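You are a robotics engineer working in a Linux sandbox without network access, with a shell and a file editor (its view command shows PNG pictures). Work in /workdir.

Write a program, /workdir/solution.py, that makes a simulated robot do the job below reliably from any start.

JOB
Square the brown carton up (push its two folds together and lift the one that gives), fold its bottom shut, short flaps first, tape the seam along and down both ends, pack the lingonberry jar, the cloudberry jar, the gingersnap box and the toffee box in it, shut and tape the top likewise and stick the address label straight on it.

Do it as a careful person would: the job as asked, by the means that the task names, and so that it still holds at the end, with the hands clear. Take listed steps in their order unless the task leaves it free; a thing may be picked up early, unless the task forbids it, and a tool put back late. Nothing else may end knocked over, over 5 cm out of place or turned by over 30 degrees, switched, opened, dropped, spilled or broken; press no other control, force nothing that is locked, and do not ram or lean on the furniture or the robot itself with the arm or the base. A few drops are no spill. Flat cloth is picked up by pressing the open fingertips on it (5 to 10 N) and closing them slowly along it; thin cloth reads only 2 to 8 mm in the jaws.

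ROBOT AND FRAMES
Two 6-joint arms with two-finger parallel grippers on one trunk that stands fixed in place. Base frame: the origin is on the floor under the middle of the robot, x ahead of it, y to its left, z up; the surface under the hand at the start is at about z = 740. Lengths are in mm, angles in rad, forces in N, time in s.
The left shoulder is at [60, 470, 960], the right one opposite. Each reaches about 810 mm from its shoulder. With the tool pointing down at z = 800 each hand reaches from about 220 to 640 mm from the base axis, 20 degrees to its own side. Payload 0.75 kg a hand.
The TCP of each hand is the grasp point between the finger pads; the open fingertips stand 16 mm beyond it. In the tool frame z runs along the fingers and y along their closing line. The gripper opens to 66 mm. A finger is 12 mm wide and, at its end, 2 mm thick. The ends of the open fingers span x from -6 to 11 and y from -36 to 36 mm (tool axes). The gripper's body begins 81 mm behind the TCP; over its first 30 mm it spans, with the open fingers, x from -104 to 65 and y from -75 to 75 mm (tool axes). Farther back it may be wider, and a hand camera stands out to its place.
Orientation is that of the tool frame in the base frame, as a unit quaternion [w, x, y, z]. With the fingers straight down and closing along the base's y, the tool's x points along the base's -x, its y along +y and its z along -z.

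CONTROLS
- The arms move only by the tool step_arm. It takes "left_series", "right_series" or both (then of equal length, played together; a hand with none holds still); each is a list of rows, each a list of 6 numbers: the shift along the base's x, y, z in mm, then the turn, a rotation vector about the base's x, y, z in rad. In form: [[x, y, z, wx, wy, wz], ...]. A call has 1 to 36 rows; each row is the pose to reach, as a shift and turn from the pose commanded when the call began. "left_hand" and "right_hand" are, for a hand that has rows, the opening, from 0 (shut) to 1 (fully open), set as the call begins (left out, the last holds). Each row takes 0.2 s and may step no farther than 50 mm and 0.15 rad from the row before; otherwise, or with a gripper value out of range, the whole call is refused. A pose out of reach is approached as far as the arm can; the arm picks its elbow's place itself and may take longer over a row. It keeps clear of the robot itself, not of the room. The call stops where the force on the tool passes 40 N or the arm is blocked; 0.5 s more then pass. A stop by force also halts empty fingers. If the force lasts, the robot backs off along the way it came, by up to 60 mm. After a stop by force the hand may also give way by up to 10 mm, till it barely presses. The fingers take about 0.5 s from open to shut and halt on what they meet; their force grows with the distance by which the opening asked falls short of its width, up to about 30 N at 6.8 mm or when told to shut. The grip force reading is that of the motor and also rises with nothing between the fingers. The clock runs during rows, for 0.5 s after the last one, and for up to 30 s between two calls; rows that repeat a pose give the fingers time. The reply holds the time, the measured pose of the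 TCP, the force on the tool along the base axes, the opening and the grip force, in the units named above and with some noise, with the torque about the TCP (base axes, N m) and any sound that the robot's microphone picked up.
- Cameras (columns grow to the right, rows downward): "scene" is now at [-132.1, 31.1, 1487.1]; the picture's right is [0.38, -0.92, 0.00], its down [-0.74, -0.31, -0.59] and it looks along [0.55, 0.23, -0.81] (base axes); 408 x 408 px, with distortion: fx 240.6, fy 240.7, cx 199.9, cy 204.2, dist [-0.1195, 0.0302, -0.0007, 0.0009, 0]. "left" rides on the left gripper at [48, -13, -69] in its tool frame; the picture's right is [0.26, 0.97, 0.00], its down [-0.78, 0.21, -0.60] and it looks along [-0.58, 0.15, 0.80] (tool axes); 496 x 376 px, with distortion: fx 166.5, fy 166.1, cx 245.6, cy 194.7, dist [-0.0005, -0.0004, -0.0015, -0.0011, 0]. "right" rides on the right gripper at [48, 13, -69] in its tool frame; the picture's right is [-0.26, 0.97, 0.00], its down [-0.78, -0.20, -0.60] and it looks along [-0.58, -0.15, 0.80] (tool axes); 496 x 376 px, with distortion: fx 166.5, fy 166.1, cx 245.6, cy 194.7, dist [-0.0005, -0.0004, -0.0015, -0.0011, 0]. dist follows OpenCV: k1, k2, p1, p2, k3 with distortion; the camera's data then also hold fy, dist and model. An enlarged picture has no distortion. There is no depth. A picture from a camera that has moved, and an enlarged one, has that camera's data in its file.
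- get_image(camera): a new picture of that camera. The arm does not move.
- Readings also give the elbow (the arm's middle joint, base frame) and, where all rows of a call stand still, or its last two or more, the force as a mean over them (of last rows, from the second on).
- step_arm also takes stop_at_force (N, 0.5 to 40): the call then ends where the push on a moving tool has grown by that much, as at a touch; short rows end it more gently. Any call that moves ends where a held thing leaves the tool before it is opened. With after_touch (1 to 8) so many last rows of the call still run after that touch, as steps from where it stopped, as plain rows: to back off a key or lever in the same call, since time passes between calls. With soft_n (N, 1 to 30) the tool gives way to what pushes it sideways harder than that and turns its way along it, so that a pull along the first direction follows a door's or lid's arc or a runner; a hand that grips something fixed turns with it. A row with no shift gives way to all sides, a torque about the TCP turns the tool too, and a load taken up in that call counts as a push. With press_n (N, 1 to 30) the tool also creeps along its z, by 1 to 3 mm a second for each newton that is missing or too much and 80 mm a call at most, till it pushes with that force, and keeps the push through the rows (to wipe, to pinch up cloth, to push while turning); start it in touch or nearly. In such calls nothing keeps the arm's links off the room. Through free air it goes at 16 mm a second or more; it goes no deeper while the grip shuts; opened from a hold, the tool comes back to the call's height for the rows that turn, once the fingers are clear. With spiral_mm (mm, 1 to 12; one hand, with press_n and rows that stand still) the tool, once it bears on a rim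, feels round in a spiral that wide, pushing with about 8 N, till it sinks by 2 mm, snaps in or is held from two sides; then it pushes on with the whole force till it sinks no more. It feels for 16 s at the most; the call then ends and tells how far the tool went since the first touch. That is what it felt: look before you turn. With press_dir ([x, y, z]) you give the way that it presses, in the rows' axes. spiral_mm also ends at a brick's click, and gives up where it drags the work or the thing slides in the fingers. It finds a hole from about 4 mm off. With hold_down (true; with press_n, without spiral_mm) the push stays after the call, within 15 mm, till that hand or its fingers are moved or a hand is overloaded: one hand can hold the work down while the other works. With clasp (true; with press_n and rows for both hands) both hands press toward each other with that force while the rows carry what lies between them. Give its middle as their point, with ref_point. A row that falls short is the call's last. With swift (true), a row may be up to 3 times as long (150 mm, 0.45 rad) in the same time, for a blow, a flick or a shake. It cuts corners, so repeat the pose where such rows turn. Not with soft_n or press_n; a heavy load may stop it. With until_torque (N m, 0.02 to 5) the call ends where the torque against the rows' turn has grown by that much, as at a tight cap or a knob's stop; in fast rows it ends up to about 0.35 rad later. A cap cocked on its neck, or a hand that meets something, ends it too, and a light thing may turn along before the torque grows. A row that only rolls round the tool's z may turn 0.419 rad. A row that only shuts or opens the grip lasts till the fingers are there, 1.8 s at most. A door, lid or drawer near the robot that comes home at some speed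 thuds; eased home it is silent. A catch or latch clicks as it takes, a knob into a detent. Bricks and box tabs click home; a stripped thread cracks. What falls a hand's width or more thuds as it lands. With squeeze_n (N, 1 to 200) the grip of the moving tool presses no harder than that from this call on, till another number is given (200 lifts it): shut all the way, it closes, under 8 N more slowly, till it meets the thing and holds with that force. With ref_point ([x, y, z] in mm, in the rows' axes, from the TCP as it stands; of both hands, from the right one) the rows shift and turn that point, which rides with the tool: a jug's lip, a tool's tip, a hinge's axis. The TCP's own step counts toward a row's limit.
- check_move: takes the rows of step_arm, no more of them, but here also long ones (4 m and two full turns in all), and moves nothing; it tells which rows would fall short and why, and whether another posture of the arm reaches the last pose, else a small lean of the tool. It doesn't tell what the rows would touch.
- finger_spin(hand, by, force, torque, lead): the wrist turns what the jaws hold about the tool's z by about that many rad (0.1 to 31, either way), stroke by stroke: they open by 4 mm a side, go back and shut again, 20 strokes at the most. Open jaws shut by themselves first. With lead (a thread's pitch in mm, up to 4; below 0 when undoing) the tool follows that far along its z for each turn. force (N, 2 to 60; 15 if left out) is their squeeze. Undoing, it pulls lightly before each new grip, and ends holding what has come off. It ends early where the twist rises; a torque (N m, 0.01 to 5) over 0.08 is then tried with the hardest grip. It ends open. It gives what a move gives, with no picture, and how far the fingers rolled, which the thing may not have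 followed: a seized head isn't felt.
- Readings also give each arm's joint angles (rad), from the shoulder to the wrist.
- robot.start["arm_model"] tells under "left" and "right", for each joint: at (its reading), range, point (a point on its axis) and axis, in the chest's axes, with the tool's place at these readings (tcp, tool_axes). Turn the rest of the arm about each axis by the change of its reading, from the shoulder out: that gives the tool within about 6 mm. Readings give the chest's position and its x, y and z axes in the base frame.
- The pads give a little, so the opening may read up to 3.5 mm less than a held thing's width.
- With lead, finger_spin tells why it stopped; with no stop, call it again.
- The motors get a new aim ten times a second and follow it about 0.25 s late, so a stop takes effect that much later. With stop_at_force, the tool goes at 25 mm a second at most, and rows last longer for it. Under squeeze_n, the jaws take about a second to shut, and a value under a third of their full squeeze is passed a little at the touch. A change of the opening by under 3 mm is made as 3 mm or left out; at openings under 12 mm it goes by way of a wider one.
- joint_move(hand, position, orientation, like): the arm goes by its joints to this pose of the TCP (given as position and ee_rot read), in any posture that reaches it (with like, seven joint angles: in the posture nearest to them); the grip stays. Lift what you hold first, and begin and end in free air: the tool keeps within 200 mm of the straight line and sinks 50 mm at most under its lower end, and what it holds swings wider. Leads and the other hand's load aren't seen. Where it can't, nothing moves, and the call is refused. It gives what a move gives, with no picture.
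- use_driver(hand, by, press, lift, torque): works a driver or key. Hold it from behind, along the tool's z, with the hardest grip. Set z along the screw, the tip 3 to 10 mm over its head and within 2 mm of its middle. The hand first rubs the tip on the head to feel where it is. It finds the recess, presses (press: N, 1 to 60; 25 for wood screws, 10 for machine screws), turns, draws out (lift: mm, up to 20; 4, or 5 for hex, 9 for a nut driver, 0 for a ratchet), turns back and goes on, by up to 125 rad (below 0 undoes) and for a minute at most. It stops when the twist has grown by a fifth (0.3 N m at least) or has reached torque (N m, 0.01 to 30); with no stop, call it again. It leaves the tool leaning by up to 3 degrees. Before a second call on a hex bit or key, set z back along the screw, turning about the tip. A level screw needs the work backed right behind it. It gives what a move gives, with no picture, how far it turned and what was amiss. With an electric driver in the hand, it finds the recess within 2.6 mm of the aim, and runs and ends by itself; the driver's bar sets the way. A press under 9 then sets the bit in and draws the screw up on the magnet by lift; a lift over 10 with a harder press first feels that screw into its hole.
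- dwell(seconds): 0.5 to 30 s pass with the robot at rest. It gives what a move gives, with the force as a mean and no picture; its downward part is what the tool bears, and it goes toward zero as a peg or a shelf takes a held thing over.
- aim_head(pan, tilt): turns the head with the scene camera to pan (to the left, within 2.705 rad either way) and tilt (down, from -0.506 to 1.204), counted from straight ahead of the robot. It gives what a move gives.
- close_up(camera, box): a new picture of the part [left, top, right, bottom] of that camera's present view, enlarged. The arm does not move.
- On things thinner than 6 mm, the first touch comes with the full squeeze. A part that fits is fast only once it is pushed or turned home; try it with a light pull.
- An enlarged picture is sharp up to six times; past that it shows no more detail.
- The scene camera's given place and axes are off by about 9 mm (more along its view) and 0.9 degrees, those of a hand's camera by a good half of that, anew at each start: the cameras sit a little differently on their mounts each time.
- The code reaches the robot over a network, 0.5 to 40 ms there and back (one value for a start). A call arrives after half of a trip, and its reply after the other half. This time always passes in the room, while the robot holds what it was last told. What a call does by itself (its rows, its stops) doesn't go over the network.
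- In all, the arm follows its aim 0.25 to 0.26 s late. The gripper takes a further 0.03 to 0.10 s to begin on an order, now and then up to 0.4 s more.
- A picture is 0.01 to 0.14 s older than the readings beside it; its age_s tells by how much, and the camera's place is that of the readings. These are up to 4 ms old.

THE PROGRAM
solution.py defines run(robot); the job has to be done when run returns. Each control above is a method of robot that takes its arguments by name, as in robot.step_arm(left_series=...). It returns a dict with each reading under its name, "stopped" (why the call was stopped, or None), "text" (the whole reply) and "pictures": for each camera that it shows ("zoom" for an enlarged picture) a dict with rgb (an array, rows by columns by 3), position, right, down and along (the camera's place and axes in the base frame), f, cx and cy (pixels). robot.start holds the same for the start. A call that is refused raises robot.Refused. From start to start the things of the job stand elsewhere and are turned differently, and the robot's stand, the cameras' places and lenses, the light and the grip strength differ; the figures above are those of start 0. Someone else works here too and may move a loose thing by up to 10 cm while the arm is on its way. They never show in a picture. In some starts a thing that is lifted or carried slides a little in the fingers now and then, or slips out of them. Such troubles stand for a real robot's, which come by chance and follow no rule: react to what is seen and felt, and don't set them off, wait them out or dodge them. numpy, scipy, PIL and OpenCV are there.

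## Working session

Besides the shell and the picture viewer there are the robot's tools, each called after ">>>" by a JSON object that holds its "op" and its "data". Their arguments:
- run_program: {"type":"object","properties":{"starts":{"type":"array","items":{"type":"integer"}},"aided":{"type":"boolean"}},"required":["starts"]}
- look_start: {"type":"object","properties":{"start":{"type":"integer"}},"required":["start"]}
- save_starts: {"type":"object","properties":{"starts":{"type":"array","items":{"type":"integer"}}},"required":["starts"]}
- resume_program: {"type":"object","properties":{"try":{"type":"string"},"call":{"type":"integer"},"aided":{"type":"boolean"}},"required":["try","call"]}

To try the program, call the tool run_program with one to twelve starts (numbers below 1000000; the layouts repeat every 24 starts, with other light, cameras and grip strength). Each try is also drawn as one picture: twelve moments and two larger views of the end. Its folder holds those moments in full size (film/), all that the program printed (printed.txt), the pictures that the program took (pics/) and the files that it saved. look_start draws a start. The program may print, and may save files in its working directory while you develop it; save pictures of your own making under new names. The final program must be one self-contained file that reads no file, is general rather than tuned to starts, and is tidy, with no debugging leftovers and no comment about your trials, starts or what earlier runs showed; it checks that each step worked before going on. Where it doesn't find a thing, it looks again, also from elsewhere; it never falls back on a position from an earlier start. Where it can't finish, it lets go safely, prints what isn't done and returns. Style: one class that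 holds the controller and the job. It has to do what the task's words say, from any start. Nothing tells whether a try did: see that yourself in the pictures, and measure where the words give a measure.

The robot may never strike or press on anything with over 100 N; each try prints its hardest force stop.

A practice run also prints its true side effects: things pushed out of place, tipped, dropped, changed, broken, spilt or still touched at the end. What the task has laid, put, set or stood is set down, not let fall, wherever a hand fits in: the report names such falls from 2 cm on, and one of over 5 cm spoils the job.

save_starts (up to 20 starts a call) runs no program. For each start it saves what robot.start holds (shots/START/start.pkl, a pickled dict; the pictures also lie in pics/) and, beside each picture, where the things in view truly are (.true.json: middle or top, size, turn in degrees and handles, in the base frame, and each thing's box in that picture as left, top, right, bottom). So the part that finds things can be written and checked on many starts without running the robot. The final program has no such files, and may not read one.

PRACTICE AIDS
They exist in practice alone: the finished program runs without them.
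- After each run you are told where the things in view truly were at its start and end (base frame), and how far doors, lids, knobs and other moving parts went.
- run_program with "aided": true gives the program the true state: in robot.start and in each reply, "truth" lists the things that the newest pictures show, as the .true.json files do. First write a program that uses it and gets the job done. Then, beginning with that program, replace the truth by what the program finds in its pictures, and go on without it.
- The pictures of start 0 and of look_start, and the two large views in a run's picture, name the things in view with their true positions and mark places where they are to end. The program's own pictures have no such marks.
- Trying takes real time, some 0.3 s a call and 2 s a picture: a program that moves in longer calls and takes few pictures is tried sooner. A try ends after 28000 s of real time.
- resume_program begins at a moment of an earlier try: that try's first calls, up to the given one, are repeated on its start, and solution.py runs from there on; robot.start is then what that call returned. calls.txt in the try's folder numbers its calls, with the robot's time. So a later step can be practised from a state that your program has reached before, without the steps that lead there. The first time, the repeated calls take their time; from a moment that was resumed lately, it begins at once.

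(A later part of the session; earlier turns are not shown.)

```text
truly, at the end (base frame, mm): brown carton middle [402.0, -95.0, 792.0], turned -53.0 degrees; cloudberry jar middle [330.0, -149.0, 776.0], turned -31.0 degrees; address label middle [326.0, -150.0, 845.0], turned -144.0 degrees; blue tape gun middle [339.0, -369.0, 769.0], turned 22.0 degrees; preserve board middle [280.0, 388.0, 744.0], turned 84.0 degrees; yellow t-shirt middle [557.0, -569.0, 781.0], its own corners (two of the hem, then the upper outer ends) [[561.0, -633.0, 745.0], [561.0, -580.0, 745.0], [661.0, -548.0, 745.0], [482.0, -626.0, 745.0]], the middle of its top edge [569.0, -503.0, 746.0], 18% lying open; label feeder middle [470.0, 330.0, 777.0], turned -113.0 degrees; brown carton right top flap middle [385.0, -195.0, 839.0], turned to 89.9 degrees (shut 90.0, open 0.0); washing tub middle [570.0, -577.0, 775.0], turned 0.0 degrees; brown carton right wall middle [407.0, -223.0, 792.0], turned to 87.2 degrees (shut 90.0, open 0.0); brown carton back top flap middle [319.0, -165.0, 843.0], turned to 90.2 degrees (shut 90.0, open 0.0); brown carton back wall middle [291.0, -186.0, 792.0], turned to 92.8 degrees (shut 90.0, open 0.0)
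truly, parts that move: brown carton left wall turns from 90 (shut) to 0 (open) degrees: 2 at the start, 2 to 135 on the way, 87.2 at the end; brown carton left bottom flap turns from 90 (shut) to 0 (open) degrees: 0 at the start, 0 to 154.2 on the way, 89.7 at the end; brown carton left top flap turns from 90 (shut) to 0 (open) degrees: 0 at the start, 0 to 136.6 on the way, 89.9 at the end; brown carton front bottom flap turns from 90 (shut) to 0 (open) degrees: 0 at the start, -4.2 to 90.4 on the way, 90 at the end; brown carton front top flap turns from 90 (shut) to 0 (open) degrees: 0 at the start, -105.7 to 90.7 on the way, 90.2 at the end; brown carton back wall turns from 90 (shut) to 0 (open) degrees: 178 at the start, 45 to 178 on the way, 92.8 at the end; brown carton back bottom flap turns from 90 (shut) to 0 (open) degrees: 0 at the start, -1.6 to 90.5 on the way, 90 at the end; brown carton back top flap turns from 90 (shut) to 0 (open) degrees: 0 at the start, -112 to 90.4 on the way, 90.2 at the end
END

start 181: the program ran to its end; ended at 1217 s after 620 calls; force stops 1, the hardest at 40 N; side effects: none; picture: runs/123_start181/film.png
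truly, at the start (base frame, mm): brown carton middle [348.0, -205.0, 742.0], turned -83.0 degrees; lingonberry jar middle [304.0, -1.0, 781.0], turned 94.0 degrees; brown carton inside top [303.0, -210.0, 813.0], turned -83.0 degrees; cloudberry jar middle [296.0, 109.0, 781.0], turned 94.0 degrees; gingersnap box middle [391.0, 5.0, 768.0], turned 94.0 degrees; toffee box middle [383.0, 115.0, 765.0], turned 94.0 degrees; address label middle [504.0, 106.0, 815.0], turned -87.0 degrees; preserve board middle [342.0, 57.0, 744.0], turned 94.0 degrees; label feeder middle [530.0, 107.0, 777.0], turned -87.0 degrees; brown carton left wall middle [344.0, -175.0, 748.0], turned to 2.0 degrees (shut 90.0, open 0.0); brown carton left top flap middle [426.0, -165.0, 748.0], turned to 0.0 degrees (shut 90.0, open 0.0); brown carton left bottom flap middle [262.0, -185.0, 748.0], turned to 0.0 degrees (shut 90.0, open 0.0); brown carton front top flap middle [433.0, -194.0, 742.0], turned to 0.0 degrees (shut 90.0, open 0.0); brown carton front bottom flap middle [262.0, -216.0, 742.0], turned to 0.0 degrees (shut 90.0, open 0.0); brown carton back wall middle [365.0, -344.0, 751.0], turned to 178.0 degrees (shut 90.0, open 0.0); brown carton back top flap middle [451.0, -333.0, 751.0], turned to 0.0 degrees (shut 90.0, open 0.0)
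truly, at the end (base frame, mm): brown carton middle [425.0, -133.0, 792.0], turned -57.0 degrees; lingonberry jar middle [347.0, -191.0, 776.0], turned 158.0 degrees; address label middle [344.0, -185.0, 845.0], turned -146.0 degrees; blue tape gun middle [382.0, -570.0, 769.0], turned 12.0 degrees; brown carton right top flap middle [401.0, -231.0, 839.0], turned to 89.9 degrees (shut 90.0, open 0.0); brown carton back top flap middle [338.0, -197.0, 843.0], turned to 90.2 degrees (shut 90.0, open 0.0); brown carton right wall middle [421.0, -261.0, 792.0], turned to 87.2 degrees (shut 90.0, open 0.0); brown carton back wall middle [308.0, -216.0, 792.0], turned to 92.8 degrees (shut 90.0, open 0.0)
truly, parts that move: brown carton left wall turns from 90 (shut) to 0 (open) degrees: 2 at the start, 2 to 135 on the way, 87.2 at the end; brown carton left top flap turns from 90 (shut) to 0 (open) degrees: 0 at the start, 0 to 129.3 on the way, 89.9 at the end; brown carton left bottom flap turns from 90 (shut) to 0 (open) degrees: 0 at the start, 0 to 154.5 on the way, 89.7 at the end; brown carton front top flap turns from 90 (shut) to 0 (open) degrees: 0 at the start, -100.3 to 90.6 on the way, 90.2 at the end; brown carton front bottom flap turns from 90 (shut) to 0 (open) degrees: 0 at the start, -1.4 to 90.4 on the way, 90 at the end; brown carton back wall turns from 90 (shut) to 0 (open) degrees: 178 at the start, 45 to 178 on the way, 92.8 at the end; brown carton back top flap turns from 90 (shut) to 0 (open) degrees: 0 at the start, -111.6 to 90.4 on the way, 90.2 at the end; brown carton back bottom flap turns from 90 (shut) to 0 (open) degrees: 0 at the start, -1.4 to 90.5 on the way, 90 at the end
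END

start 182: the program ran to its end; ended at 1181 s after 627 calls; force stops 0; side effects: none; picture: runs/123_start182/film.png
truly, at the start (base frame, mm): brown carton middle [413.0, -78.0, 742.0], turned -80.0 degrees; lingonberry jar middle [404.0, 296.0, 781.0], turned -87.0 degrees; brown carton inside top [369.0, -85.0, 813.0], turned -80.0 degrees; cloudberry jar middle [409.0, 186.0, 781.0], turned -87.0 degrees; gingersnap box middle [317.0, 292.0, 768.0], turned -87.0 degrees; toffee box middle [322.0, 182.0, 765.0], turned -87.0 degrees; address label middle [529.0, 271.0, 815.0], turned -111.0 degrees; brown carton left bottom flap middle [327.0, -62.0, 748.0], turned to 0.0 degrees (shut 90.0, open 0.0); brown carton left wall middle [408.0, -48.0, 748.0], turned to 2.0 degrees (shut 90.0, open 0.0); preserve board middle [364.0, 239.0, 744.0], turned -87.0 degrees; brown carton front bottom flap middle [328.0, -92.0, 742.0], turned to 0.0 degrees (shut 90.0, open 0.0); brown carton left top flap middle [490.0, -35.0, 748.0], turned to 0.0 degrees (shut 90.0, open 0.0); brown carton front top flap middle [499.0, -64.0, 742.0], turned to 0.0 degrees (shut 90.0, open 0.0); brown carton back bottom flap middle [352.0, -230.0, 751.0], turned to 0.0 degrees (shut 90.0, open 0.0); label feeder middle [553.0, 261.0, 777.0], turned -111.0 degrees; brown carton back wall middle [437.0, -216.0, 751.0], turned to 178.0 degrees (shut 90.0, open 0.0)
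truly, at the end (base frame, mm): brown carton middle [399.0, -87.0, 792.0], turned -54.0 degrees; lingonberry jar middle [324.0, -147.0, 776.0], turned -93.0 degrees; address label middle [319.0, -140.0, 845.0], turned -144.0 degrees; blue tape gun middle [396.0, -418.0, 769.0], turned 6.0 degrees; brown carton right top flap middle [380.0, -186.0, 839.0], turned to 89.9 degrees (shut 90.0, open 0.0); brown carton right wall middle [402.0, -214.0, 792.0], turned to 87.3 degrees (shut 90.0, open 0.0); brown carton back top flap middle [315.0, -155.0, 843.0], turned to 90.2 degrees (shut 90.0, open 0.0)
truly, parts that move: brown carton left bottom flap turns from 90 (shut) to 0 (open) degrees: 0 at the start, -3.4 to 155.8 on the way, 89.7 at the end; brown carton left wall turns from 90 (shut) to 0 (open) degrees: 2 at the start, 2 to 135 on the way, 87.3 at the end; brown carton front bottom flap turns from 90 (shut) to 0 (open) degrees: 0 at the start, -1.8 to 90.4 on the way, 90 at the end; brown carton left top flap turns from 90 (shut) to 0 (open) degrees: 0 at the start, 0 to 135.8 on the way, 89.9 at the end; brown carton front top flap turns from 90 (shut) to 0 (open) degrees: 0 at the start, -107.6 to 90.7 on the way, 90.2 at the end; brown carton back bottom flap turns from 90 (shut) to 0 (open) degrees: 0 at the start, -1.7 to 90.5 on the way, 90 at the end; brown carton back wall turns from 90 (shut) to 0 (open) degrees: 178 at the start, 45 to 178 on the way, 92.7 at the end; brown carton back top flap turns from 90 (shut) to 0 (open) degrees: 0 at the start, -111.2 to 90.4 on the way, 90.2 at the end
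END

start 183: the program ran to its end; ended at 1156 s after 577 calls; force stops 0; side effects: none; picture: runs/123_start183/film.png
truly, at the start (base frame, mm): brown carton middle [337.0, -141.0, 742.0], turned -82.0 degrees; lingonberry jar middle [389.0, 210.0, 781.0], turned -84.0 degrees; brown carton inside top [293.0, -147.0, 813.0], turned -82.0 degrees; cloudberry jar middle [401.0, 101.0, 781.0], turned -84.0 degrees; gingersnap box middle [303.0, 201.0, 768.0], turned -84.0 degrees; toffee box middle [315.0, 91.0, 765.0], turned -84.0 degrees; address label middle [519.0, 170.0, 815.0], turned -92.0 degrees; preserve board middle [353.0, 151.0, 744.0], turned -84.0 degrees; label feeder middle [545.0, 169.0, 777.0], turned -92.0 degrees; brown carton left wall middle [333.0, -111.0, 748.0], turned to 2.0 degrees (shut 90.0, open 0.0); brown carton back wall middle [356.0, -280.0, 751.0], turned to 178.0 degrees (shut 90.0, open 0.0); brown carton left top flap middle [415.0, -100.0, 748.0], turned to 0.0 degrees (shut 90.0, open 0.0); brown carton front top flap middle [423.0, -129.0, 742.0], turned to 0.0 degrees (shut 90.0, open 0.0); brown carton back top flap middle [442.0, -268.0, 751.0], turned to 0.0 degrees (shut 90.0, open 0.0); brown carton left bottom flap middle [251.0, -122.0, 748.0], turned to 0.0 degrees (shut 90.0, open 0.0); brown carton front bottom flap middle [252.0, -153.0, 742.0], turned to 0.0 degrees (shut 90.0, open 0.0)
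truly, at the end (base frame, mm): brown carton middle [406.0, -80.0, 792.0], turned -53.0 degrees; lingonberry jar middle [324.0, -142.0, 776.0], turned -150.0 degrees; address label middle [327.0, -135.0, 845.0], turned -142.0 degrees; blue tape gun middle [405.0, -472.0, 769.0], turned 4.0 degrees; brown carton right top flap middle [389.0, -177.0, 839.0], turned to 89.9 degrees (shut 90.0, open 0.0); brown carton right wall middle [411.0, -205.0, 792.0], turned to 88.6 degrees (shut 90.0, open 0.0); brown carton back top flap middle [322.0, -147.0, 843.0], turned to 90.3 degrees (shut 90.0, open 0.0)
truly, parts that move: brown carton left wall turns from 90 (shut) to 0 (open) degrees: 2 at the start, 2 to 135.1 on the way, 88.6 at the end; brown carton back wall turns from 90 (shut) to 0 (open) degrees: 178 at the start, 45 to 178 on the way, 91.4 at the end; brown carton left top flap turns from 90 (shut) to 0 (open) degrees: 0 at the start, 0 to 132.2 on the way, 89.9 at the end; brown carton front top flap turns from 90 (shut) to 0 (open) degrees: 0 at the start, -102.8 to 91.1 on the way, 90.2 at the end; brown carton back top flap turns from 90 (shut) to 0 (open) degrees: 0 at the start, -113.3 to 90.6 on the way, 90.3 at the end; brown carton left bottom flap turns from 90 (shut) to 0 (open) degrees: 0 at the start, 0 to 149.3 on the way, 89.7 at the end; brown carton front bottom flap turns from 90 (shut) to 0 (open) degrees: 0 at the start, -1.9 to 90.5 on the way, 90 at the end; brown carton back bottom flap turns from 90 (shut) to 0 (open) degrees: 0 at the start, -1.5 to 90.7 on the way, 90 at the end
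END

start 184: the program ran to its end; ended at 1280 s after 644 calls; force stops 0; side effects: none; picture: runs/123_start184/film.png
truly, at the start (base frame, mm): brown carton middle [347.0, -225.0, 742.0], turned -119.0 degrees; lingonberry jar middle [326.0, 111.0, 781.0], turned -89.0 degrees; brown carton inside top [308.0, -203.0, 813.0], turned -119.0 degrees; cloudberry jar middle [329.0, 1.0, 781.0], turned -89.0 degrees; gingersnap box middle [240.0, 109.0, 768.0], turned -89.0 degrees; toffee box middle [242.0, -1.0, 765.0], turned -89.0 degrees; address label middle [474.0, 16.0, 815.0], turned -78.0 degrees; brown carton left wall middle [362.0, -198.0, 748.0], turned to 2.0 degrees (shut 90.0, open 0.0); brown carton back wall middle [279.0, -347.0, 751.0], turned to 178.0 degrees (shut 90.0, open 0.0); brown carton left top flap middle [434.0, -238.0, 748.0], turned to 0.0 degrees (shut 90.0, open 0.0); brown carton front top flap middle [423.0, -266.0, 742.0], turned to 0.0 degrees (shut 90.0, open 0.0); brown carton back top flap middle [355.0, -389.0, 751.0], turned to 0.0 degrees (shut 90.0, open 0.0); brown carton left bottom flap middle [289.0, -158.0, 748.0], turned to 0.0 degrees (shut 90.0, open 0.0); brown carton front bottom flap middle [271.0, -183.0, 742.0], turned to 0.0 degrees (shut 90.0, open 0.0); brown carton back bottom flap middle [204.0, -305.0, 751.0], turned to 0.0 degrees (shut 90.0, open 0.0); preserve board middle [286.0, 55.0, 744.0], turned -89.0 degrees
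truly, at the end (base frame, mm): brown carton middle [454.0, -121.0, 792.0], turned -63.0 degrees; cloudberry jar middle [368.0, -169.0, 776.0], turned -38.0 degrees; address label middle [369.0, -159.0, 845.0], turned -152.0 degrees; blue tape gun middle [365.0, -682.0, 769.0], turned 9.0 degrees; brown carton right top flap middle [420.0, -216.0, 839.0], turned to 89.9 degrees (shut 90.0, open 0.0); brown carton right wall middle [437.0, -247.0, 792.0], turned to 87.2 degrees (shut 90.0, open 0.0); brown carton back top flap middle [361.0, -175.0, 843.0], turned to 90.2 degrees (shut 90.0, open 0.0); brown carton back wall middle [329.0, -191.0, 792.0], turned to 92.8 degrees (shut 90.0, open 0.0)
truly, parts that move: brown carton left wall turns from 90 (shut) to 0 (open) degrees: 2 at the start, 2 to 135.1 on the way, 87.2 at the end; brown carton back wall turns from 90 (shut) to 0 (open) degrees: 178 at the start, 45 to 178 on the way, 92.8 at the end; brown carton left top flap turns from 90 (shut) to 0 (open) degrees: 0 at the start, 0 to 128.7 on the way, 89.9 at the end; brown carton front top flap turns from 90 (shut) to 0 (open) degrees: 0 at the start, -99.2 to 90.7 on the way, 90.2 at the end; brown carton back top flap turns from 90 (shut) to 0 (open) degrees: 0 at the start, -111.8 to 90.3 on the way, 90.2 at the end; brown carton left bottom flap turns from 90 (shut) to 0 (open) degrees: 0 at the start, 0 to 149.5 on the way, 89.7 at the end; brown carton front bottom flap turns from 90 (shut) to 0 (open) degrees: 0 at the start, -1.5 to 90.4 on the way, 90 at the end; brown carton back bottom flap turns from 90 (shut) to 0 (open) degrees: 0 at the start, -1.6 to 90.5 on the way, 90 at the end
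END

start 188: the program ran to its end; ended at 1144 s after 586 calls; force stops 0; side effects: none; picture: runs/123_start188/film.png
truly, at the start (base frame, mm): brown carton middle [438.0, -160.0, 742.0], turned -75.0 degrees; lingonberry jar middle [434.0, 189.0, 781.0], turned -93.0 degrees; brown carton inside top [395.0, -171.0, 813.0], turned -75.0 degrees; cloudberry jar middle [429.0, 80.0, 781.0], turned -93.0 degrees; gingersnap box middle [347.0, 194.0, 768.0], turned -93.0 degrees; toffee box middle [342.0, 84.0, 765.0], turned -93.0 degrees; address label middle [537.0, 179.0, 815.0], turned -87.0 degrees; brown carton left bottom flap middle [351.0, -152.0, 748.0], turned to 0.0 degrees (shut 90.0, open 0.0); preserve board middle [389.0, 137.0, 744.0], turned -93.0 degrees; brown carton front bottom flap middle [355.0, -182.0, 742.0], turned to 0.0 degrees (shut 90.0, open 0.0); brown carton left wall middle [430.0, -131.0, 748.0], turned to 2.0 degrees (shut 90.0, open 0.0); label feeder middle [563.0, 180.0, 777.0], turned -87.0 degrees; brown carton left top flap middle [510.0, -110.0, 748.0], turned to 0.0 degrees (shut 90.0, open 0.0); brown carton back bottom flap middle [391.0, -317.0, 751.0], turned to 0.0 degrees (shut 90.0, open 0.0); brown carton front top flap middle [522.0, -138.0, 742.0], turned to 0.0 degrees (shut 90.0, open 0.0); brown carton back wall middle [474.0, -295.0, 751.0], turned to 178.0 degrees (shut 90.0, open 0.0)
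truly, at the end (base frame, mm): brown carton middle [412.0, -80.0, 792.0], turned -53.0 degrees; lingonberry jar middle [333.0, -147.0, 776.0], turned -62.0 degrees; address label middle [337.0, -136.0, 845.0], turned -142.0 degrees; blue tape gun middle [458.0, -485.0, 769.0], turned 6.0 degrees; brown carton right top flap middle [395.0, -180.0, 839.0], turned to 89.9 degrees (shut 90.0, open 0.0); brown carton back top flap middle [330.0, -150.0, 843.0], turned to 90.3 degrees (shut 90.0, open 0.0); brown carton right wall middle [418.0, -207.0, 792.0], turned to 87.2 degrees (shut 90.0, open 0.0)
truly, parts that move: brown carton left bottom flap turns from 90 (shut) to 0 (open) degrees: 0 at the start, -3.2 to 154.3 on the way, 89.7 at the end; brown carton front bottom flap turns from 90 (shut) to 0 (open) degrees: 0 at the start, -0.2 to 90.5 on the way, 90 at the end; brown carton left wall turns from 90 (shut) to 0 (open) degrees: 2 at the start, 2 to 135.1 on the way, 87.2 at the end; brown carton left top flap turns from 90 (shut) to 0 (open) degrees: 0 at the start, 0 to 135.4 on the way, 89.9 at the end; brown carton back bottom flap turns from 90 (shut) to 0 (open) degrees: 0 at the start, -1.7 to 90.6 on the way, 90 at the end; brown carton front top flap turns from 90 (shut) to 0 (open) degrees: 0 at the start, -107 to 90.8 on the way, 90.2 at the end; brown carton back wall turns from 90 (shut) to 0 (open) degrees: 178 at the start, 45 to 178 on the way, 92.8 at the end; brown carton back top flap turns from 90 (shut) to 0 (open) degrees: 0 at the start, -111.9 to 90.4 on the way, 90.3 at the end
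END

start 190: the program ran to its end; ended at 1167 s after 606 calls; force stops 0; side effects: none; picture: runs/123_start190/film.png
truly, at the start (base frame, mm): brown carton middle [380.0, -128.0, 742.0], turned -105.0 degrees; lingonberry jar middle [336.0, 235.0, 781.0], turned -76.0 degrees; brown carton inside top [337.0, -117.0, 813.0], turned -105.0 degrees; cloudberry jar middle [363.0, 128.0, 781.0], turned -76.0 degrees; gingersnap box middle [251.0, 213.0, 768.0], turned -76.0 degrees; toffee box middle [279.0, 106.0, 765.0], turned -76.0 degrees; address label middle [520.0, 124.0, 815.0], turned -119.0 degrees; brown carton left bottom flap middle [309.0, -78.0, 748.0], turned to 0.0 degrees (shut 90.0, open 0.0); brown carton left wall middle [388.0, -99.0, 748.0], turned to 2.0 degrees (shut 90.0, open 0.0); brown carton front bottom flap middle [297.0, -106.0, 742.0], turned to 0.0 degrees (shut 90.0, open 0.0); brown carton left top flap middle [468.0, -121.0, 748.0], turned to 0.0 degrees (shut 90.0, open 0.0); brown carton back bottom flap middle [260.0, -240.0, 751.0], turned to 0.0 degrees (shut 90.0, open 0.0); brown carton back wall middle [343.0, -263.0, 751.0], turned to 178.0 degrees (shut 90.0, open 0.0); brown carton front top flap middle [463.0, -151.0, 742.0], turned to 0.0 degrees (shut 90.0, open 0.0); preserve board middle [309.0, 171.0, 744.0], turned -76.0 degrees; brown carton back top flap middle [426.0, -286.0, 751.0], turned to 0.0 degrees (shut 90.0, open 0.0)
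truly, at the end (base frame, mm): brown carton middle [391.0, -96.0, 792.0], turned -52.0 degrees; lingonberry jar middle [318.0, -159.0, 776.0], turned -64.0 degrees; address label middle [309.0, -151.0, 845.0], turned -143.0 degrees; blue tape gun middle [407.0, -547.0, 769.0], turned -5.0 degrees; brown carton right top flap middle [375.0, -195.0, 839.0], turned to 89.9 degrees (shut 90.0, open 0.0); brown carton back top flap middle [308.0, -166.0, 843.0], turned to 90.2 degrees (shut 90.0, open 0.0); brown carton right wall middle [398.0, -223.0, 792.0], turned to 88.1 degrees (shut 90.0, open 0.0); brown carton back wall middle [280.0, -188.0, 792.0], turned to 91.9 degrees (shut 90.0, open 0.0)
truly, parts that move: brown carton left bottom flap turns from 90 (shut) to 0 (open) degrees: 0 at the start, 0 to 149.5 on the way, 89.7 at the end; brown carton left wall turns from 90 (shut) to 0 (open) degrees: 2 at the start, 2 to 135.1 on the way, 88.1 at the end; brown carton front bottom flap turns from 90 (shut) to 0 (open) degrees: 0 at the start, -1.5 to 90.4 on the way, 90 at the end; brown carton left top flap turns from 90 (shut) to 0 (open) degrees: 0 at the start, 0 to 127.9 on the way, 89.9 at the end; brown carton back bottom flap turns from 90 (shut) to 0 (open) degrees: 0 at the start, -1.5 to 90.5 on the way, 90 at the end; brown carton back wall turns from 90 (shut) to 0 (open) degrees: 178 at the start, 45 to 178 on the way, 91.9 at the end; brown carton front top flap turns from 90 (shut) to 0 (open) degrees: 0 at the start, -100.9 to 90.8 on the way, 90.2 at the end; brown carton back top flap turns from 90 (shut) to 0 (open) degrees: 0 at the start, -112.6 to 90.4 on the way, 90.2 at the end
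END

start 191: the program ran to its end; ended at 1314 s after 733 calls; force stops 2, the hardest at 40 N; side effects: none; picture: runs/123_start191/film.png
truly, at the start (base frame, mm): brown carton middle [467.0, -70.0, 742.0], turned -73.0 degrees; lingonberry jar middle [378.0, 345.0, 781.0], turned -89.0 degrees; brown carton inside top [424.0, -83.0, 813.0], turned -73.0 degrees; cloudberry jar middle [380.0, 235.0, 781.0], turned -89.0 degrees; gingersnap box middle [291.0, 343.0, 768.0], turned -89.0 degrees; toffee box middle [293.0, 233.0, 765.0], turned -89.0 degrees; address label middle [497.0, 199.0, 815.0], turned -103.0 degrees; preserve board middle [337.0, 289.0, 744.0], turned -89.0 degrees; label feeder middle [522.0, 193.0, 777.0], turned -103.0 degrees; brown carton left bottom flap middle [379.0, -65.0, 748.0], turned to 0.0 degrees (shut 90.0, open 0.0); brown carton front bottom flap middle [384.0, -95.0, 742.0], turned to 0.0 degrees (shut 90.0, open 0.0); brown carton left wall middle [458.0, -41.0, 748.0], turned to 2.0 degrees (shut 90.0, open 0.0); brown carton back bottom flap middle [425.0, -229.0, 751.0], turned to 0.0 degrees (shut 90.0, open 0.0); brown carton left top flap middle [537.0, -17.0, 748.0], turned to 0.0 degrees (shut 90.0, open 0.0); brown carton back wall middle [508.0, -203.0, 751.0], turned to 178.0 degrees (shut 90.0, open 0.0); brown carton front top flap middle [549.0, -44.0, 742.0], turned to 0.0 degrees (shut 90.0, open 0.0)
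truly, at the end (base frame, mm): brown carton middle [397.0, -92.0, 792.0], turned -55.0 degrees; cloudberry jar middle [322.0, -152.0, 776.0], turned -111.0 degrees; address label middle [317.0, -149.0, 845.0], turned -145.0 degrees; blue tape gun middle [478.0, -400.0, 769.0], turned 8.0 degrees; preserve board middle [337.0, 289.0, 744.0], turned -89.0 degrees; brown carton right top flap middle [377.0, -191.0, 839.0], turned to 89.9 degrees (shut 90.0, open 0.0); brown carton right wall middle [399.0, -220.0, 792.0], turned to 87.2 degrees (shut 90.0, open 0.0); brown carton back top flap middle [312.0, -160.0, 843.0], turned to 90.3 degrees (shut 90.0, open 0.0)
truly, parts that move: brown carton left bottom flap turns from 90 (shut) to 0 (open) degrees: 0 at the start, 0 to 152.7 on the way, 89.7 at the end; brown carton front bottom flap turns from 90 (shut) to 0 (open) degrees: 0 at the start, -2 to 90.5 on the way, 90 at the end; brown carton left wall turns from 90 (shut) to 0 (open) degrees: 2 at the start, 2 to 135.1 on the way, 87.2 at the end; brown carton back bottom flap turns from 90 (shut) to 0 (open) degrees: 0 at the start, -1.8 to 90.5 on the way, 90 at the end; brown carton left top flap turns from 90 (shut) to 0 (open) degrees: 0 at the start, 0 to 135 on the way, 89.9 at the end; brown carton back wall turns from 90 (shut) to 0 (open) degrees: 178 at the start, 45 to 178 on the way, 92.8 at the end; brown carton front top flap turns from 90 (shut) to 0 (open) degrees: 0 at the start, -104.5 to 90.7 on the way, 90.2 at the end; brown carton back top flap turns from 90 (shut) to 0 (open) degrees: 0 at the start, -111.9 to 90.4 on the way, 90.3 at the end
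END

start 194: the program ran to its end; ended at 1184 s after 619 calls; force stops 1, the hardest at 48 N; side effects: none; picture: runs/123_start194/film.png
truly, at the start (base frame, mm): brown carton middle [416.0, -94.0, 742.0], turned -120.0 degrees; lingonberry jar middle [385.0, 278.0, 781.0], turned -95.0 degrees; brown carton inside top [377.0, -72.0, 813.0], turned -120.0 degrees; cloudberry jar middle [376.0, 168.0, 781.0], turned -95.0 degrees; gingersnap box middle [298.0, 285.0, 768.0], turned -95.0 degrees; toffee box middle [290.0, 175.0, 765.0], turned -95.0 degrees; address label middle [508.0, 156.0, 815.0], turned -106.0 degrees; brown carton left bottom flap middle [360.0, -26.0, 748.0], turned to 0.0 degrees (shut 90.0, open 0.0); brown carton front bottom flap middle [341.0, -50.0, 742.0], turned to 0.0 degrees (shut 90.0, open 0.0); brown carton left wall middle [431.0, -68.0, 748.0], turned to 2.0 degrees (shut 90.0, open 0.0); brown carton back bottom flap middle [270.0, -171.0, 751.0], turned to 0.0 degrees (shut 90.0, open 0.0); brown carton back wall middle [345.0, -215.0, 751.0], turned to 178.0 degrees (shut 90.0, open 0.0); brown carton left top flap middle [502.0, -110.0, 748.0], turned to 0.0 degrees (shut 90.0, open 0.0); brown carton front top flap middle [490.0, -138.0, 742.0], turned to 0.0 degrees (shut 90.0, open 0.0); preserve board middle [339.0, 226.0, 744.0], turned -95.0 degrees; brown carton back top flap middle [419.0, -259.0, 751.0], turned to 0.0 degrees (shut 90.0, open 0.0)
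truly, at the end (base frame, mm): brown carton middle [397.0, -91.0, 792.0], turned -56.0 degrees; lingonberry jar middle [309.0, -155.0, 776.0], turned -94.0 degrees; address label middle [312.0, -144.0, 845.0], turned -146.0 degrees; blue tape gun middle [411.0, -449.0, 769.0], turned 8.0 degrees; brown carton right top flap middle [376.0, -189.0, 839.0], turned to 90.0 degrees (shut 90.0, open 0.0); brown carton right wall middle [396.0, -218.0, 792.0], turned to 88.3 degrees (shut 90.0, open 0.0); brown carton back top flap middle [310.0, -156.0, 843.0], turned to 90.3 degrees (shut 90.0, open 0.0)
truly, parts that move: brown carton left bottom flap turns from 90 (shut) to 0 (open) degrees: 0 at the start, -2.7 to 150 on the way, 89.7 at the end; brown carton front bottom flap turns from 90 (shut) to 0 (open) degrees: 0 at the start, -1.5 to 90.6 on the way, 90 at the end; brown carton left wall turns from 90 (shut) to 0 (open) degrees: 2 at the start, 2 to 135.1 on the way, 88.3 at the end; brown carton back bottom flap turns from 90 (shut) to 0 (open) degrees: 0 at the start, -1.7 to 90.7 on the way, 90 at the end; brown carton back wall turns from 90 (shut) to 0 (open) degrees: 178 at the start, 45 to 178 on the way, 91.7 at the end; brown carton left top flap turns from 90 (shut) to 0 (open) degrees: 0 at the start, 0 to 132.7 on the way, 90 at the end; brown carton front top flap turns from 90 (shut) to 0 (open) degrees: 0 at the start, -106.8 to 91 on the way, 90.2 at the end; brown carton back top flap turns from 90 (shut) to 0 (open) degrees: 0 at the start, -114 to 90.5 on the way, 90.3 at the end
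END
```

```bash
cd /workdir/dev; cat lq.sh; for s in 193 196 200 180 181 182 183 184 188 190 191 194; do echo "-- $s: $(grep -E 'Mishap|STOP|REFUSED|>>' ../runs/123_start$s/log.txt | cut -c1-110 | sort | uniq -c | sort -rn | head -8 | tr '\n' '|')"; done
```

```text
#!/bin/bash
# lq.sh START [N]: the log without what went well
d=$(ls -d /workdir/runs/*_start$1 | tail -1); python3 - $d/log.txt <<'PY' | tail -${2:-40} | cut -c1-${W:-170}
import sys,re
for l in open(sys.argv[1]):
    l=l.rstrip()
    m=re.search(r'(carton 450|see15 \w+|confirm \w+|grasp) (0\.\d\d)',l)
    if m and float(m[2])>0.45 and 'tilt 9' not in l.replace('tilt 90','') and not re.search(r'turn -?[12]\d',l): continue
    if re.search(r'^ties|^missing \[\]|dwell|REFUSED joint|heard: snap|^END|opened|set \w+ left.*tilt 0',l): continue
    if l.startswith('=='): print(l.split()[2][:9]+'@'+l.split()[1],end=' '); continue
    print(l)
PY
-- 193:      12 REFUSED joint_move it found no way there; nothing moved|      1   >> 586 heard: snap|      1   >> 214 heard: snap|      1   >> 159 right hand out of reach, approached as far as the arm can: row 3 (row 3: the arm can't take that pose|
-- 196:       4 Mishap: there is no room to take the lingonberry jar.|      1 STOP 411 stopped in row 8 (left hand): the held thing left the tool; the commanded pose is now the |      1 Mishap: the lingonberry jar is not to be seen.|      1 Mishap: the lingonberry jar has slipped out.|      1   >> 220 heard: snap|
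-- 200:      12 REFUSED joint_move it found no way there; nothing moved|      1 Mishap: the tape does not run.|      1   >> 571 left hand out of reach, approached as far as the arm can: row 1 (row 1: the arm can't take that pose |      1   >> 566 left hand out of reach, approached as far as the arm can: row 12 (row 12: the arm can't take that pos|      1   >> 532 heard: snap|      1   >> 523 right hand out of reach, approached as far as the arm can: row 1 (row 1: the arm would meet the robot|      1   >> 202 heard: snap|
-- 180:       1 STOP 300 stopped in row 8 (left hand): the held thing left the tool; the commanded pose is now the |      1 Mishap: the tape does not run.|      1 Mishap: the gingersnap box has slipped out.|      1   >> 560 heard: snap|      1   >> 523 heard: snap, rip|      1   >> 516 heard: snap, rip|      1   >> 216 heard: snap|
-- 181:       4 REFUSED joint_move it found no way there; nothing moved|      1 STOP 109 stopped in row 4 (left hand): the force on the tool passed its limit at 40 N (the readings|      1   >> 550 heard: snap|      1   >> 545 heard: snap, rip|      1   >> 235 heard: snap|
-- 182:       4 REFUSED joint_move it found no way there; nothing moved|      1 Mishap: there is no room to tape the right end.|      1   >> 550 heard: snap|      1   >> 546 heard: snap, rip|      1   >> 248 heard: snap|
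-- 183:       1   >> 508 heard: snap|      1   >> 199 heard: snap|
-- 184:       4 REFUSED joint_move it found no way there; nothing moved|      1   >> 568 heard: snap|      1   >> 237 heard: snap|
-- 188:       1   >> 517 heard: snap|      1   >> 203 heard: snap|
-- 190:       4 REFUSED joint_move it found no way there; nothing moved|      1   >> 530 heard: snap|      1   >> 525 right hand out of reach, approached as far as the arm can: row 2 (row 2: the arm would meet the robot|      1   >> 211 heard: snap|
-- 191:      20 REFUSED joint_move it found no way there; nothing moved|      1 STOP 388 stopped in row 4 (left hand): the force on the tool passed its limit at 40 N (the readings|      1 STOP 387 stopped in row 6 (left hand): the force on the tool passed its limit at 40 N (the readings|      1 Mishap: the tape does not run.|      1 Mishap: the left hand is held up.|      1   >> 664 heard: snap|      1   >> 613 right hand out of reach, approached as far as the arm can: row 4 (row 4: the arm can't take that pose|      1   >> 303 heard: snap|
-- 194:       1 STOP 73 stopped in row 5 (right hand): the force on the tool passed its limit at 48 N (the reading|      1 Mishap: the tape does not run.|      1   >> 550 heard: snap|      1   >> 541 right hand out of reach, approached as far as the arm can: row 1 (row 1: the arm would meet the robot|      1   >> 232 heard: snap|
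```

```bash
cd /workdir/dev; awk '/== .* splay/{f=1} f' ../runs/123_start196/log.txt | cut -c1-150 | head -120
```

```text
== 281 splay 549s cpu 51
289 572s carton 450 0.56 [ 363. -141.] -53 lean 92 [-66.   1. -58.  -1.] | err [1. 3.] 0 tilt 90 lean 93 [-66.  -0. -60.   0.]
== 289 pack 572s cpu 52
290    see15 toffee 0.82 [301. 256.] [ 0. -0.  0.] 0 tilt 0
292    confirm toffee 0.69 [302. 255.] [ 1. -1.  0.] 0 tilt 0
294    confirm toffee 0.61 [302. 255.] [ 1. -2.  0.] 0 tilt 0
306    set toffee left [-201.   28.   17.] 143 tilt 0
== 307 pack 608s cpu 53
308    see15 toffee 0.83 [265.  35.] [ 2. -1.  0.] 1 tilt 0
310    confirm toffee 0.70 [265.  36.] [ 1. -1.  0.] 0 tilt 0
314    confirm toffee 0.68 [266.  36.] [ 2. -0.  0.] 0 tilt 0
324    set toffee right [ 55. -27.  25.] -89 tilt 0
328 648s carton 450 0.56 [ 363. -141.] -53 lean 92 [-67.   1. -58.  -1.] | err [1. 3.] 0 tilt 90 lean 93 [-66.  -0. -60.   0.]
== 328 pack 648s cpu 55
329    see15 ginger 0.70 [293. 365.] [ 1. -0.  0.] 0 tilt 0
331    confirm ginger 0.52 [294. 362.] [ 1. -3.  0.] 0 tilt 0
333    confirm ginger 0.47 [294. 362.] [ 2. -4.  0.] 0 tilt 0
345    set ginger left [-196.   26.   20.] 143 tilt 0
== 346 pack 684s cpu 56
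347    see15 ginger 0.79 [267.  31.] [ 1. -1.  0.] 0 tilt 0
349    confirm ginger 0.60 [267.  31.] [ 1. -0.  0.] 0 tilt 0
353    confirm ginger 0.57 [267.  31.] [1. 0. 0.] 0 tilt 0
363    set ginger right [-57.  15.  27.] 92 tilt 0
365   packed ginger 0.47
366 718s carton 450 0.55 [ 363. -141.] -53 lean 93 [-67.   1. -57.  -1.] | err [2. 3.] 0 tilt 90 lean 93 [-66.  -0. -60.   0.]
== 366 pack 718s cpu 57
367    see15 cloudb 0.91 [389. 262.] [ 1. -1.  0.]  tilt 0
369    confirm cloudb 0.78 [387. 263.] [-1.  1.  0.]  tilt 0
371    confirm cloudb 0.80 [387. 264.] [-0.  2.  0.]  tilt 0
382    set cloudb left [-190.   25.   33.] -66 tilt 0
== 383 pack 745s cpu 59
384    see15 cloudb 0.92 [271.  24.] [ 2. -1.  0.]  tilt 0
386    confirm cloudb 0.81 [270.  25.] [ 1. -0.  0.]  tilt 0
388    confirm cloudb 0.82 [270.  24.] [ 1. -1.  0.]  tilt 0
400    set cloudb right [-3. 35. 37.] -36 tilt 0
403 778s carton 450 0.55 [ 363. -141.] -53 lean 93 [-67.   1. -58.  -1.] | err [2. 3.] 0 tilt 90 lean 93 [-66.  -0. -60.   0.]
== 403 pack 778s cpu 60
404    see15 lingon 0.92 [380. 371.] [ 0. -1.  0.]  tilt 0
406    confirm lingon 0.75 [379. 371.] [-1. -1.  0.]  tilt 0
408    confirm lingon 0.72 [377. 371.] [-2. -1.  0.]  tilt 0
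STOP 411 stopped in row 8 (left hand): the held thing left the tool; the commanded pose is now the 
Mishap: the lingonberry jar has slipped out.
422 807s carton 450 0.56 [ 363. -141.] -53 lean 93 [-67.   1. -58.  -0.] | err [1. 3.] 0 tilt 90 lean 93 [-66.  -0. -60.   0.]
423    see15 gun 0.66 [ 393. -347.] [-1.  0.  0.] 0 tilt 0
424    see15 label 0.83 [506. 251.] [1. 1. 0.] 0 tilt 0
425    see15 lingon 0.27 [375. 380.] [-47. -33.   8.]  tilt 113
427    see150 lingon 0.26 [375. 380.] [-47. -33.   8.]  tilt 113
429    see600 lingon 0.23 [647. -49.] [258.  68.  -4.]  tilt 0
431    see220 lingon 0.27 [697. 115.] [307. 233.  -4.]  tilt 0
433    see220 lingon 0.28 [911. 517.] [490. 104.   0.]  tilt 113
435    see220 lingon 0.21 [883. 605.] [461. 192.   0.]  tilt 113
437    see220 lingon 0.31 [657. -41.] [267.  77.  -4.]  tilt 0
440    see220 lingon 0.31 [659. -53.] [269.  64.  -4.]  tilt 0
442    see220 lingon 0.41 [ 602. -570.] [ 212. -452.   -4.]  tilt 0
444    see220 lingon 0.44 [ 691. -627.] [ 302. -509.   -4.]  tilt 0
== 445 pack 832s cpu 64
446    see15 lingon 0.27 [375. 380.] [-47. -33.   8.]  tilt 113
448    see150 lingon 0.26 [375. 380.] [-47. -33.   8.]  tilt 113
450    see600 lingon 0.23 [647. -49.] [258.  69.  -4.]  tilt 0
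452    see220 lingon 0.31 [697. 116.] [307. 234.  -4.]  tilt 0
454    see220 lingon 0.27 [912. 197.] [ 490. -216.    0.]  tilt 113
456    see220 lingon 0.21 [883. 632.] [461. 219.   0.]  tilt 113
458    see220 lingon 0.33 [658. -42.] [268.  76.  -4.]  tilt 0
461    see220 lingon 0.33 [664. -42.] [275.  76.  -4.]  tilt 0
463    see220 lingon 0.47 [ 562. -570.] [ 173. -452.   -4.]  tilt 0
Mishap: there is no room to take the lingonberry jar.
472 860s carton 450 0.55 [ 363. -141.] -53 lean 93 [-67.   1. -58.  -0.] | err [1. 3.] 0 tilt 90 lean 93 [-66.  -0. -60.   0.]
473    see15 gun 0.66 [ 392. -347.] [-1. -0.  0.] 0 tilt 0
474    see15 label 0.83 [506. 250.] [1. 0. 0.] 0 tilt 0
475    see15 lingon 0.33 [ 563. -568.] [ 173. -450.   -4.]  tilt 0
477    see150 lingon 0.43 [ 595. -571.] [ 206. -453.   -4.]  tilt 0
479    see600 lingon 0.33 [ 563. -568.] [ 173. -451.   -4.]  tilt 0
481    see220 lingon 0.47 [ 575. -642.] [ 185. -524.   -4.]  tilt 0
== 481 pack 865s cpu 69
482    see15 lingon 0.40 [ 586. -637.] [ 197. -519.   -4.]  tilt 0
484    see150 lingon 0.43 [ 595. -570.] [ 205. -453.   -4.]  tilt 0
486    see600 lingon 0.33 [ 563. -568.] [ 173. -450.   -4.]  tilt 0
488    see220 lingon 0.45 [ 654. -615.] [ 264. -497.   -4.]  tilt 0
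490    see220 lingon 0.44 [ 564. -660.] [ 174. -542.   -4.]  tilt 0
492    see220 lingon 0.42 [ 563. -569.] [ 174. -451.   -4.]  tilt 0
494    see220 lingon 0.32 [659. -53.] [270.  65.  -4.]  tilt 0
497    see220 lingon 0.32 [658. -42.] [268.  76.  -4.]  tilt 0
499    see220 lingon 0.28 [909. 517.] [487. 104.   0.]  tilt 113
501    see220 lingon 0.20 [582. 603.] [161. 190.   0.]  tilt 113
Mishap: the lingonberry jar is not to be seen.
511 895s carton 450 0.55 [ 363. -141.] -53 lean 93 [-67.   1. -58.  -1.] | err [1. 3.] 0 tilt 90 lean 93 [-66.  -0. -60.   0.]
512    see15 gun 0.66 [ 392. -347.] [-1. -0.  0.] 0 tilt 0
513    see15 label 0.83 [506. 250.] [1. 0. 0.] 0 tilt 0
514    see15 lingon 0.40 [ 563. -636.] [ 173. -518.   -4.]  tilt 0
516    see150 lingon 0.43 [ 595. -571.] [ 206. -453.   -4.]  tilt 0
518    see600 lingon 0.38 [ 725. -667.] [ 335. -549.   -4.]  tilt 0
520    see220 lingon 0.46 [ 654. -614.] [ 264. -497.   -4.]  tilt 0
== 520 pack 900s cpu 73
521    see15 lingon 0.32 [ 651. -620.] [ 261. -502.   -4.]  tilt 0
523    see150 lingon 0.43 [ 595. -571.] [ 206. -453.   -4.]  tilt 0
525    see600 lingon 0.36 [ 701. -590.] [ 312. -472.   -4.]  tilt 0
527    see220 lingon 0.47 [ 575. -648.] [ 185. -530.   -4.]  tilt 0
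Mishap: there is no room to take the lingonberry jar.
536 912s carton 450 0.55 [ 363. -141.] -53 lean 93 [-67.   1. -58.  -0.] | err [1. 3.] 0 tilt 90 lean 93 [-66.  -0. -60.   0.]
537    see15 gun 0.67 [ 392. -347.] [-1.  0.  0.] 0 tilt 0
538    see15 label 0.83 [506. 250.] [1. 1. 0.] 0 tilt 0
539    see15 lingon 0.41 [ 563. -636.] [ 173. -518.   -4.]  tilt 0
541    see150 lingon 0.42 [ 724. -639.] [ 334. -521.   -4.]  tilt 0
543    see600 lingon 0.38 [ 725. -667.] [ 336. -549.   -4.]  tilt 0
545    see220 lingon 0.47 [ 669. -606.] [ 279. -488.   -4.]  tilt 0
== 545 pack 917s cpu 77
546    see15 lingon 0.32 [ 651. -620.] [ 261. -502.   -4.]  tilt 0
548    see150 lingon 0.40 [ 723. -639.] [ 334. -521.   -4.]  tilt 0
550    see600 lingon 0.39 [ 586. -637.] [ 196. -519.   -4.]  tilt 0
552    see220 lingon 0.46 [ 665. -625.] [ 275. -507.   -4.]  tilt 0
Mishap: there is no room to take the lingonberry jar.
561 930s carton 450 0.56 [ 363. -141.] -53 lean 93 [-67.   1. -58.  -1.] | err [1. 3.] 0 tilt 90 lean 93 [-66.  -0. -60.   0.]
562    see15 gun 0.66 [ 393. -347.] [-1.  0.  0.] 0 tilt 0
563    see15 label 0.83 [506. 250.] [1. 1. 0.] 0 tilt 0
564    see15 lingon 0.34 [ 669. -643.] [ 279. -525.   -4.]  tilt 0
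566    see150 lingon 0.43 [ 595. -571.] [ 206. -453.   -4.]  tilt 0
568    see600 lingon 0.36 [ 701. -590.] [ 312. -472.   -4.]  tilt 0
570    see220 lingon 0.46 [ 666. -621.] [ 277. -503.   -4.]  tilt 0
== 570 pack 935s cpu 81
571    see15 lingon 0.33 [ 651. -620.] [ 261. -502.   -4.]  tilt 0
```

```bash
cd /workdir/dev; for s in 200 180 191 194; do echo "-- $s"; grep -n -B7 -A12 'tape does not run' ../runs/123_start$s/log.txt | grep -v REFUSED | cut -d- -f2- | cut -c1-140; done
```

```text
-- 200
467    see15 gun 0.85 [ 432. -530.] [1. 1. 0.] 0 tilt 0
470    confirm gun 0.48 [ 431. -530.] [-1.  1.  0.] 1 tilt 0
472    confirm gun 0.37 [ 431. -530.] [-0.  1.  0.] 0 tilt 0
478   grasp 0.45 turn 0 err [ 1. -6.  4.] w 22.1
488   grasp 0.50 turn 1 err [-4. -2.  3.] w 21.8
518   grasp 0.66 turn 1 err [-0. -7.  5.] w 21.8
  >> 523 right hand out of reach, approached as far as the arm can: row 1 (row 1: the arm would meet the robot's body; short by 11.0 mm and 
100:Mishap: the tape does not run.
531   grasp 0.39 turn -1 err [ -0. -10.   9.] w 22.1
   pick put the tape gun back 7 
   way right 3.6s [  89   30   97   77  -51 -124] [ 35   2  49 101  91  -2] [-38  10 102  56 105 147] [-38  24 110  53  92 129]
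  >> 532 heard: snap
537   grasp 0.63 turn -2 err [ 0. -4.  1.] w 21.8
   pick put the tape gun back 7 
545    see15 gun 0.84 [ 433. -531.] [-0.  0.  0.] 0 tilt 0
546 1057s carton 450 0.48 [ 364. -144.] -53 lean 91 [90. 90. 90. 89.] | err [1. 1.] 0 tilt 90 lean 92 [90. 90. 90. 90.]
547    see15 gun 0.84 [ 433. -531.] [0. 1. 0.] 0 tilt 0
548    see15 label 0.90 [521.  82.] [2. 0. 0.] 0 tilt 0
== 552 label 1067s cpu 63
553    see15 label 0.90 [521.  82.] [2. 0. 0.] 0 tilt 0
-- 180
493    confirm gun 0.46 [ 328. -370.] [-10.  -0.   0.] 0 tilt 0
495    confirm gun 0.42 [ 328. -370.] [-10.  -0.   0.] -1 tilt 0
500   grasp 0.64 turn -2 err [-6. -3.  1.] w 22.4
510   grasp 0.50 turn 5 err [-2.  8. -7.] w 22.0
  >> 516 heard: snap, rip
  >> 523 heard: snap, rip
545   grasp 0.52 turn 5 err [-4. -4.  2.] w 22.0
111:Mishap: the tape does not run.
559   grasp 0.22 turn -14 err [ -1. -32.  50.] w 24.5
559   grasp 0.28 turn -21 err [  6. -32.  82.] w 24.5
   way right 3.1s [  92   26  104   71  -50 -117] [ 49  -6  68  91  73 -13] [  8  -6 113  65 108  97] [-18  12 130  47  91 121]
  >> 560 heard: snap
564   grasp 0.24 turn -17 err [ 34.  15. -75.] w 23.1
564   grasp 0.33 turn -28 err [ 12.  15. -49.] w 23.1
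571    see15 gun 0.87 [ 330. -368.] [-11.   1.   0.] -1 tilt 0
572 1115s carton 450 0.56 [ 348. -150.] -51 lean 91 [90. 90. 90. 90.] | err [-4. -3.] -0 tilt 90 lean 93 [90. 90. 90. 90.]
573    see15 gun 0.87 [ 330. -368.] [-11.   1.   0.] -1 tilt 0
574    see15 label 0.80 [441. 341.] [-0. -1.  0.] 0 tilt 0
== 578 label 1123s cpu 82
579    see15 label 0.80 [441. 341.] [-0. -1.  0.] 0 tilt 0
-- 191
  >> 161 right hand out of reach, approached as far as the arm can: row 4 (row 4: the arm can't take that pose from this posture; short by 1
173   grasp 0.53 turn -5 err [ 0.  4. -4.] w 22.1
30:Mishap: the tape does not run.
  >> 204 heard: snap
207   grasp 0.64 turn -7 err [ 1. -2. -2.] w 21.8
  >> 212 right hand out of reach, approached as far as the arm can: row 6 (row 6: joint 4 at its end (1 is at the shoulder); short by 7.0 mm
216   grasp 0.70 turn -7 err [-4. -3.  2.] w 21.8
224    see15 gun 0.87 [ 473. -394.] [-6.  1.  0.] -1 tilt 0
225 383s carton 450 0.57 [ 358. -111.] -52 lean 87 [52. 94. 54. 91.] | err [-2. -2.] -0 tilt 90 lean 87 [53. 94. 53. 89.]
226    see15 gun 0.87 [ 473. -394.] [-6.  2.  0.] -1 tilt 0
227    see15 label 0.79 [496. 199.] [-0. -1.  0.] 0 tilt 0
-- 194
487    confirm gun 0.45 [ 415. -444.] [-0.  0.  0.] 1 tilt 0
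489    confirm gun 0.35 [ 415. -443.] [-0.  0.  0.] 1 tilt 0
495   grasp 0.51 turn -2 err [ 2. -4.  4.] w 22.0
   way right 4.2s [-25  22 113  50  94 126] [-41   7 123  66 106  68] [-33  -4  89  85  53 146] [-36 -11  93  36   5 145] [ -9  42 119 -51 -
505   grasp 0.50 turn -1 err [-4. -3.  0.] w 22.0
535   grasp 0.68 turn 0 err [-1. -5. -1.] w 22.0
  >> 541 right hand out of reach, approached as far as the arm can: row 1 (row 1: the arm would meet the robot's body; short by 7.0 mm and 0
99:Mishap: the tape does not run.
549   grasp 0.46 turn -0 err [  0. -15.   7.] w 22.0
   way right 3.5s [  91   28   99   78  -52 -123] [ 42   0  53 102  91  -2] [-26   6 108  55 104 146] [-26  20 117  53  90 127]
  >> 550 heard: snap
555   grasp 0.64 turn -3 err [ 3. -2.  1.] w 22.0
563    see15 gun 0.87 [ 412. -445.] [-1.  1.  0.] 0 tilt 0
564 1087s carton 450 0.58 [ 352. -149.] -52 lean 90 [90. 90. 90. 90.] | err [-0.  2.] 0 tilt 90 lean 92 [90. 90. 90. 90.]
565    see15 gun 0.87 [ 413. -445.] [-1.  1.  0.] 0 tilt 0
566    see15 label 0.80 [507. 161.] [1. 1. 0.] 0 tilt 0
== 570 label 1094s cpu 65
571    see15 label 0.80 [507. 161.] [0. 1. 0.] 0 tilt 0
   pick lay the label on 1 (0, 20, 90)
579   feeder 0.02
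```

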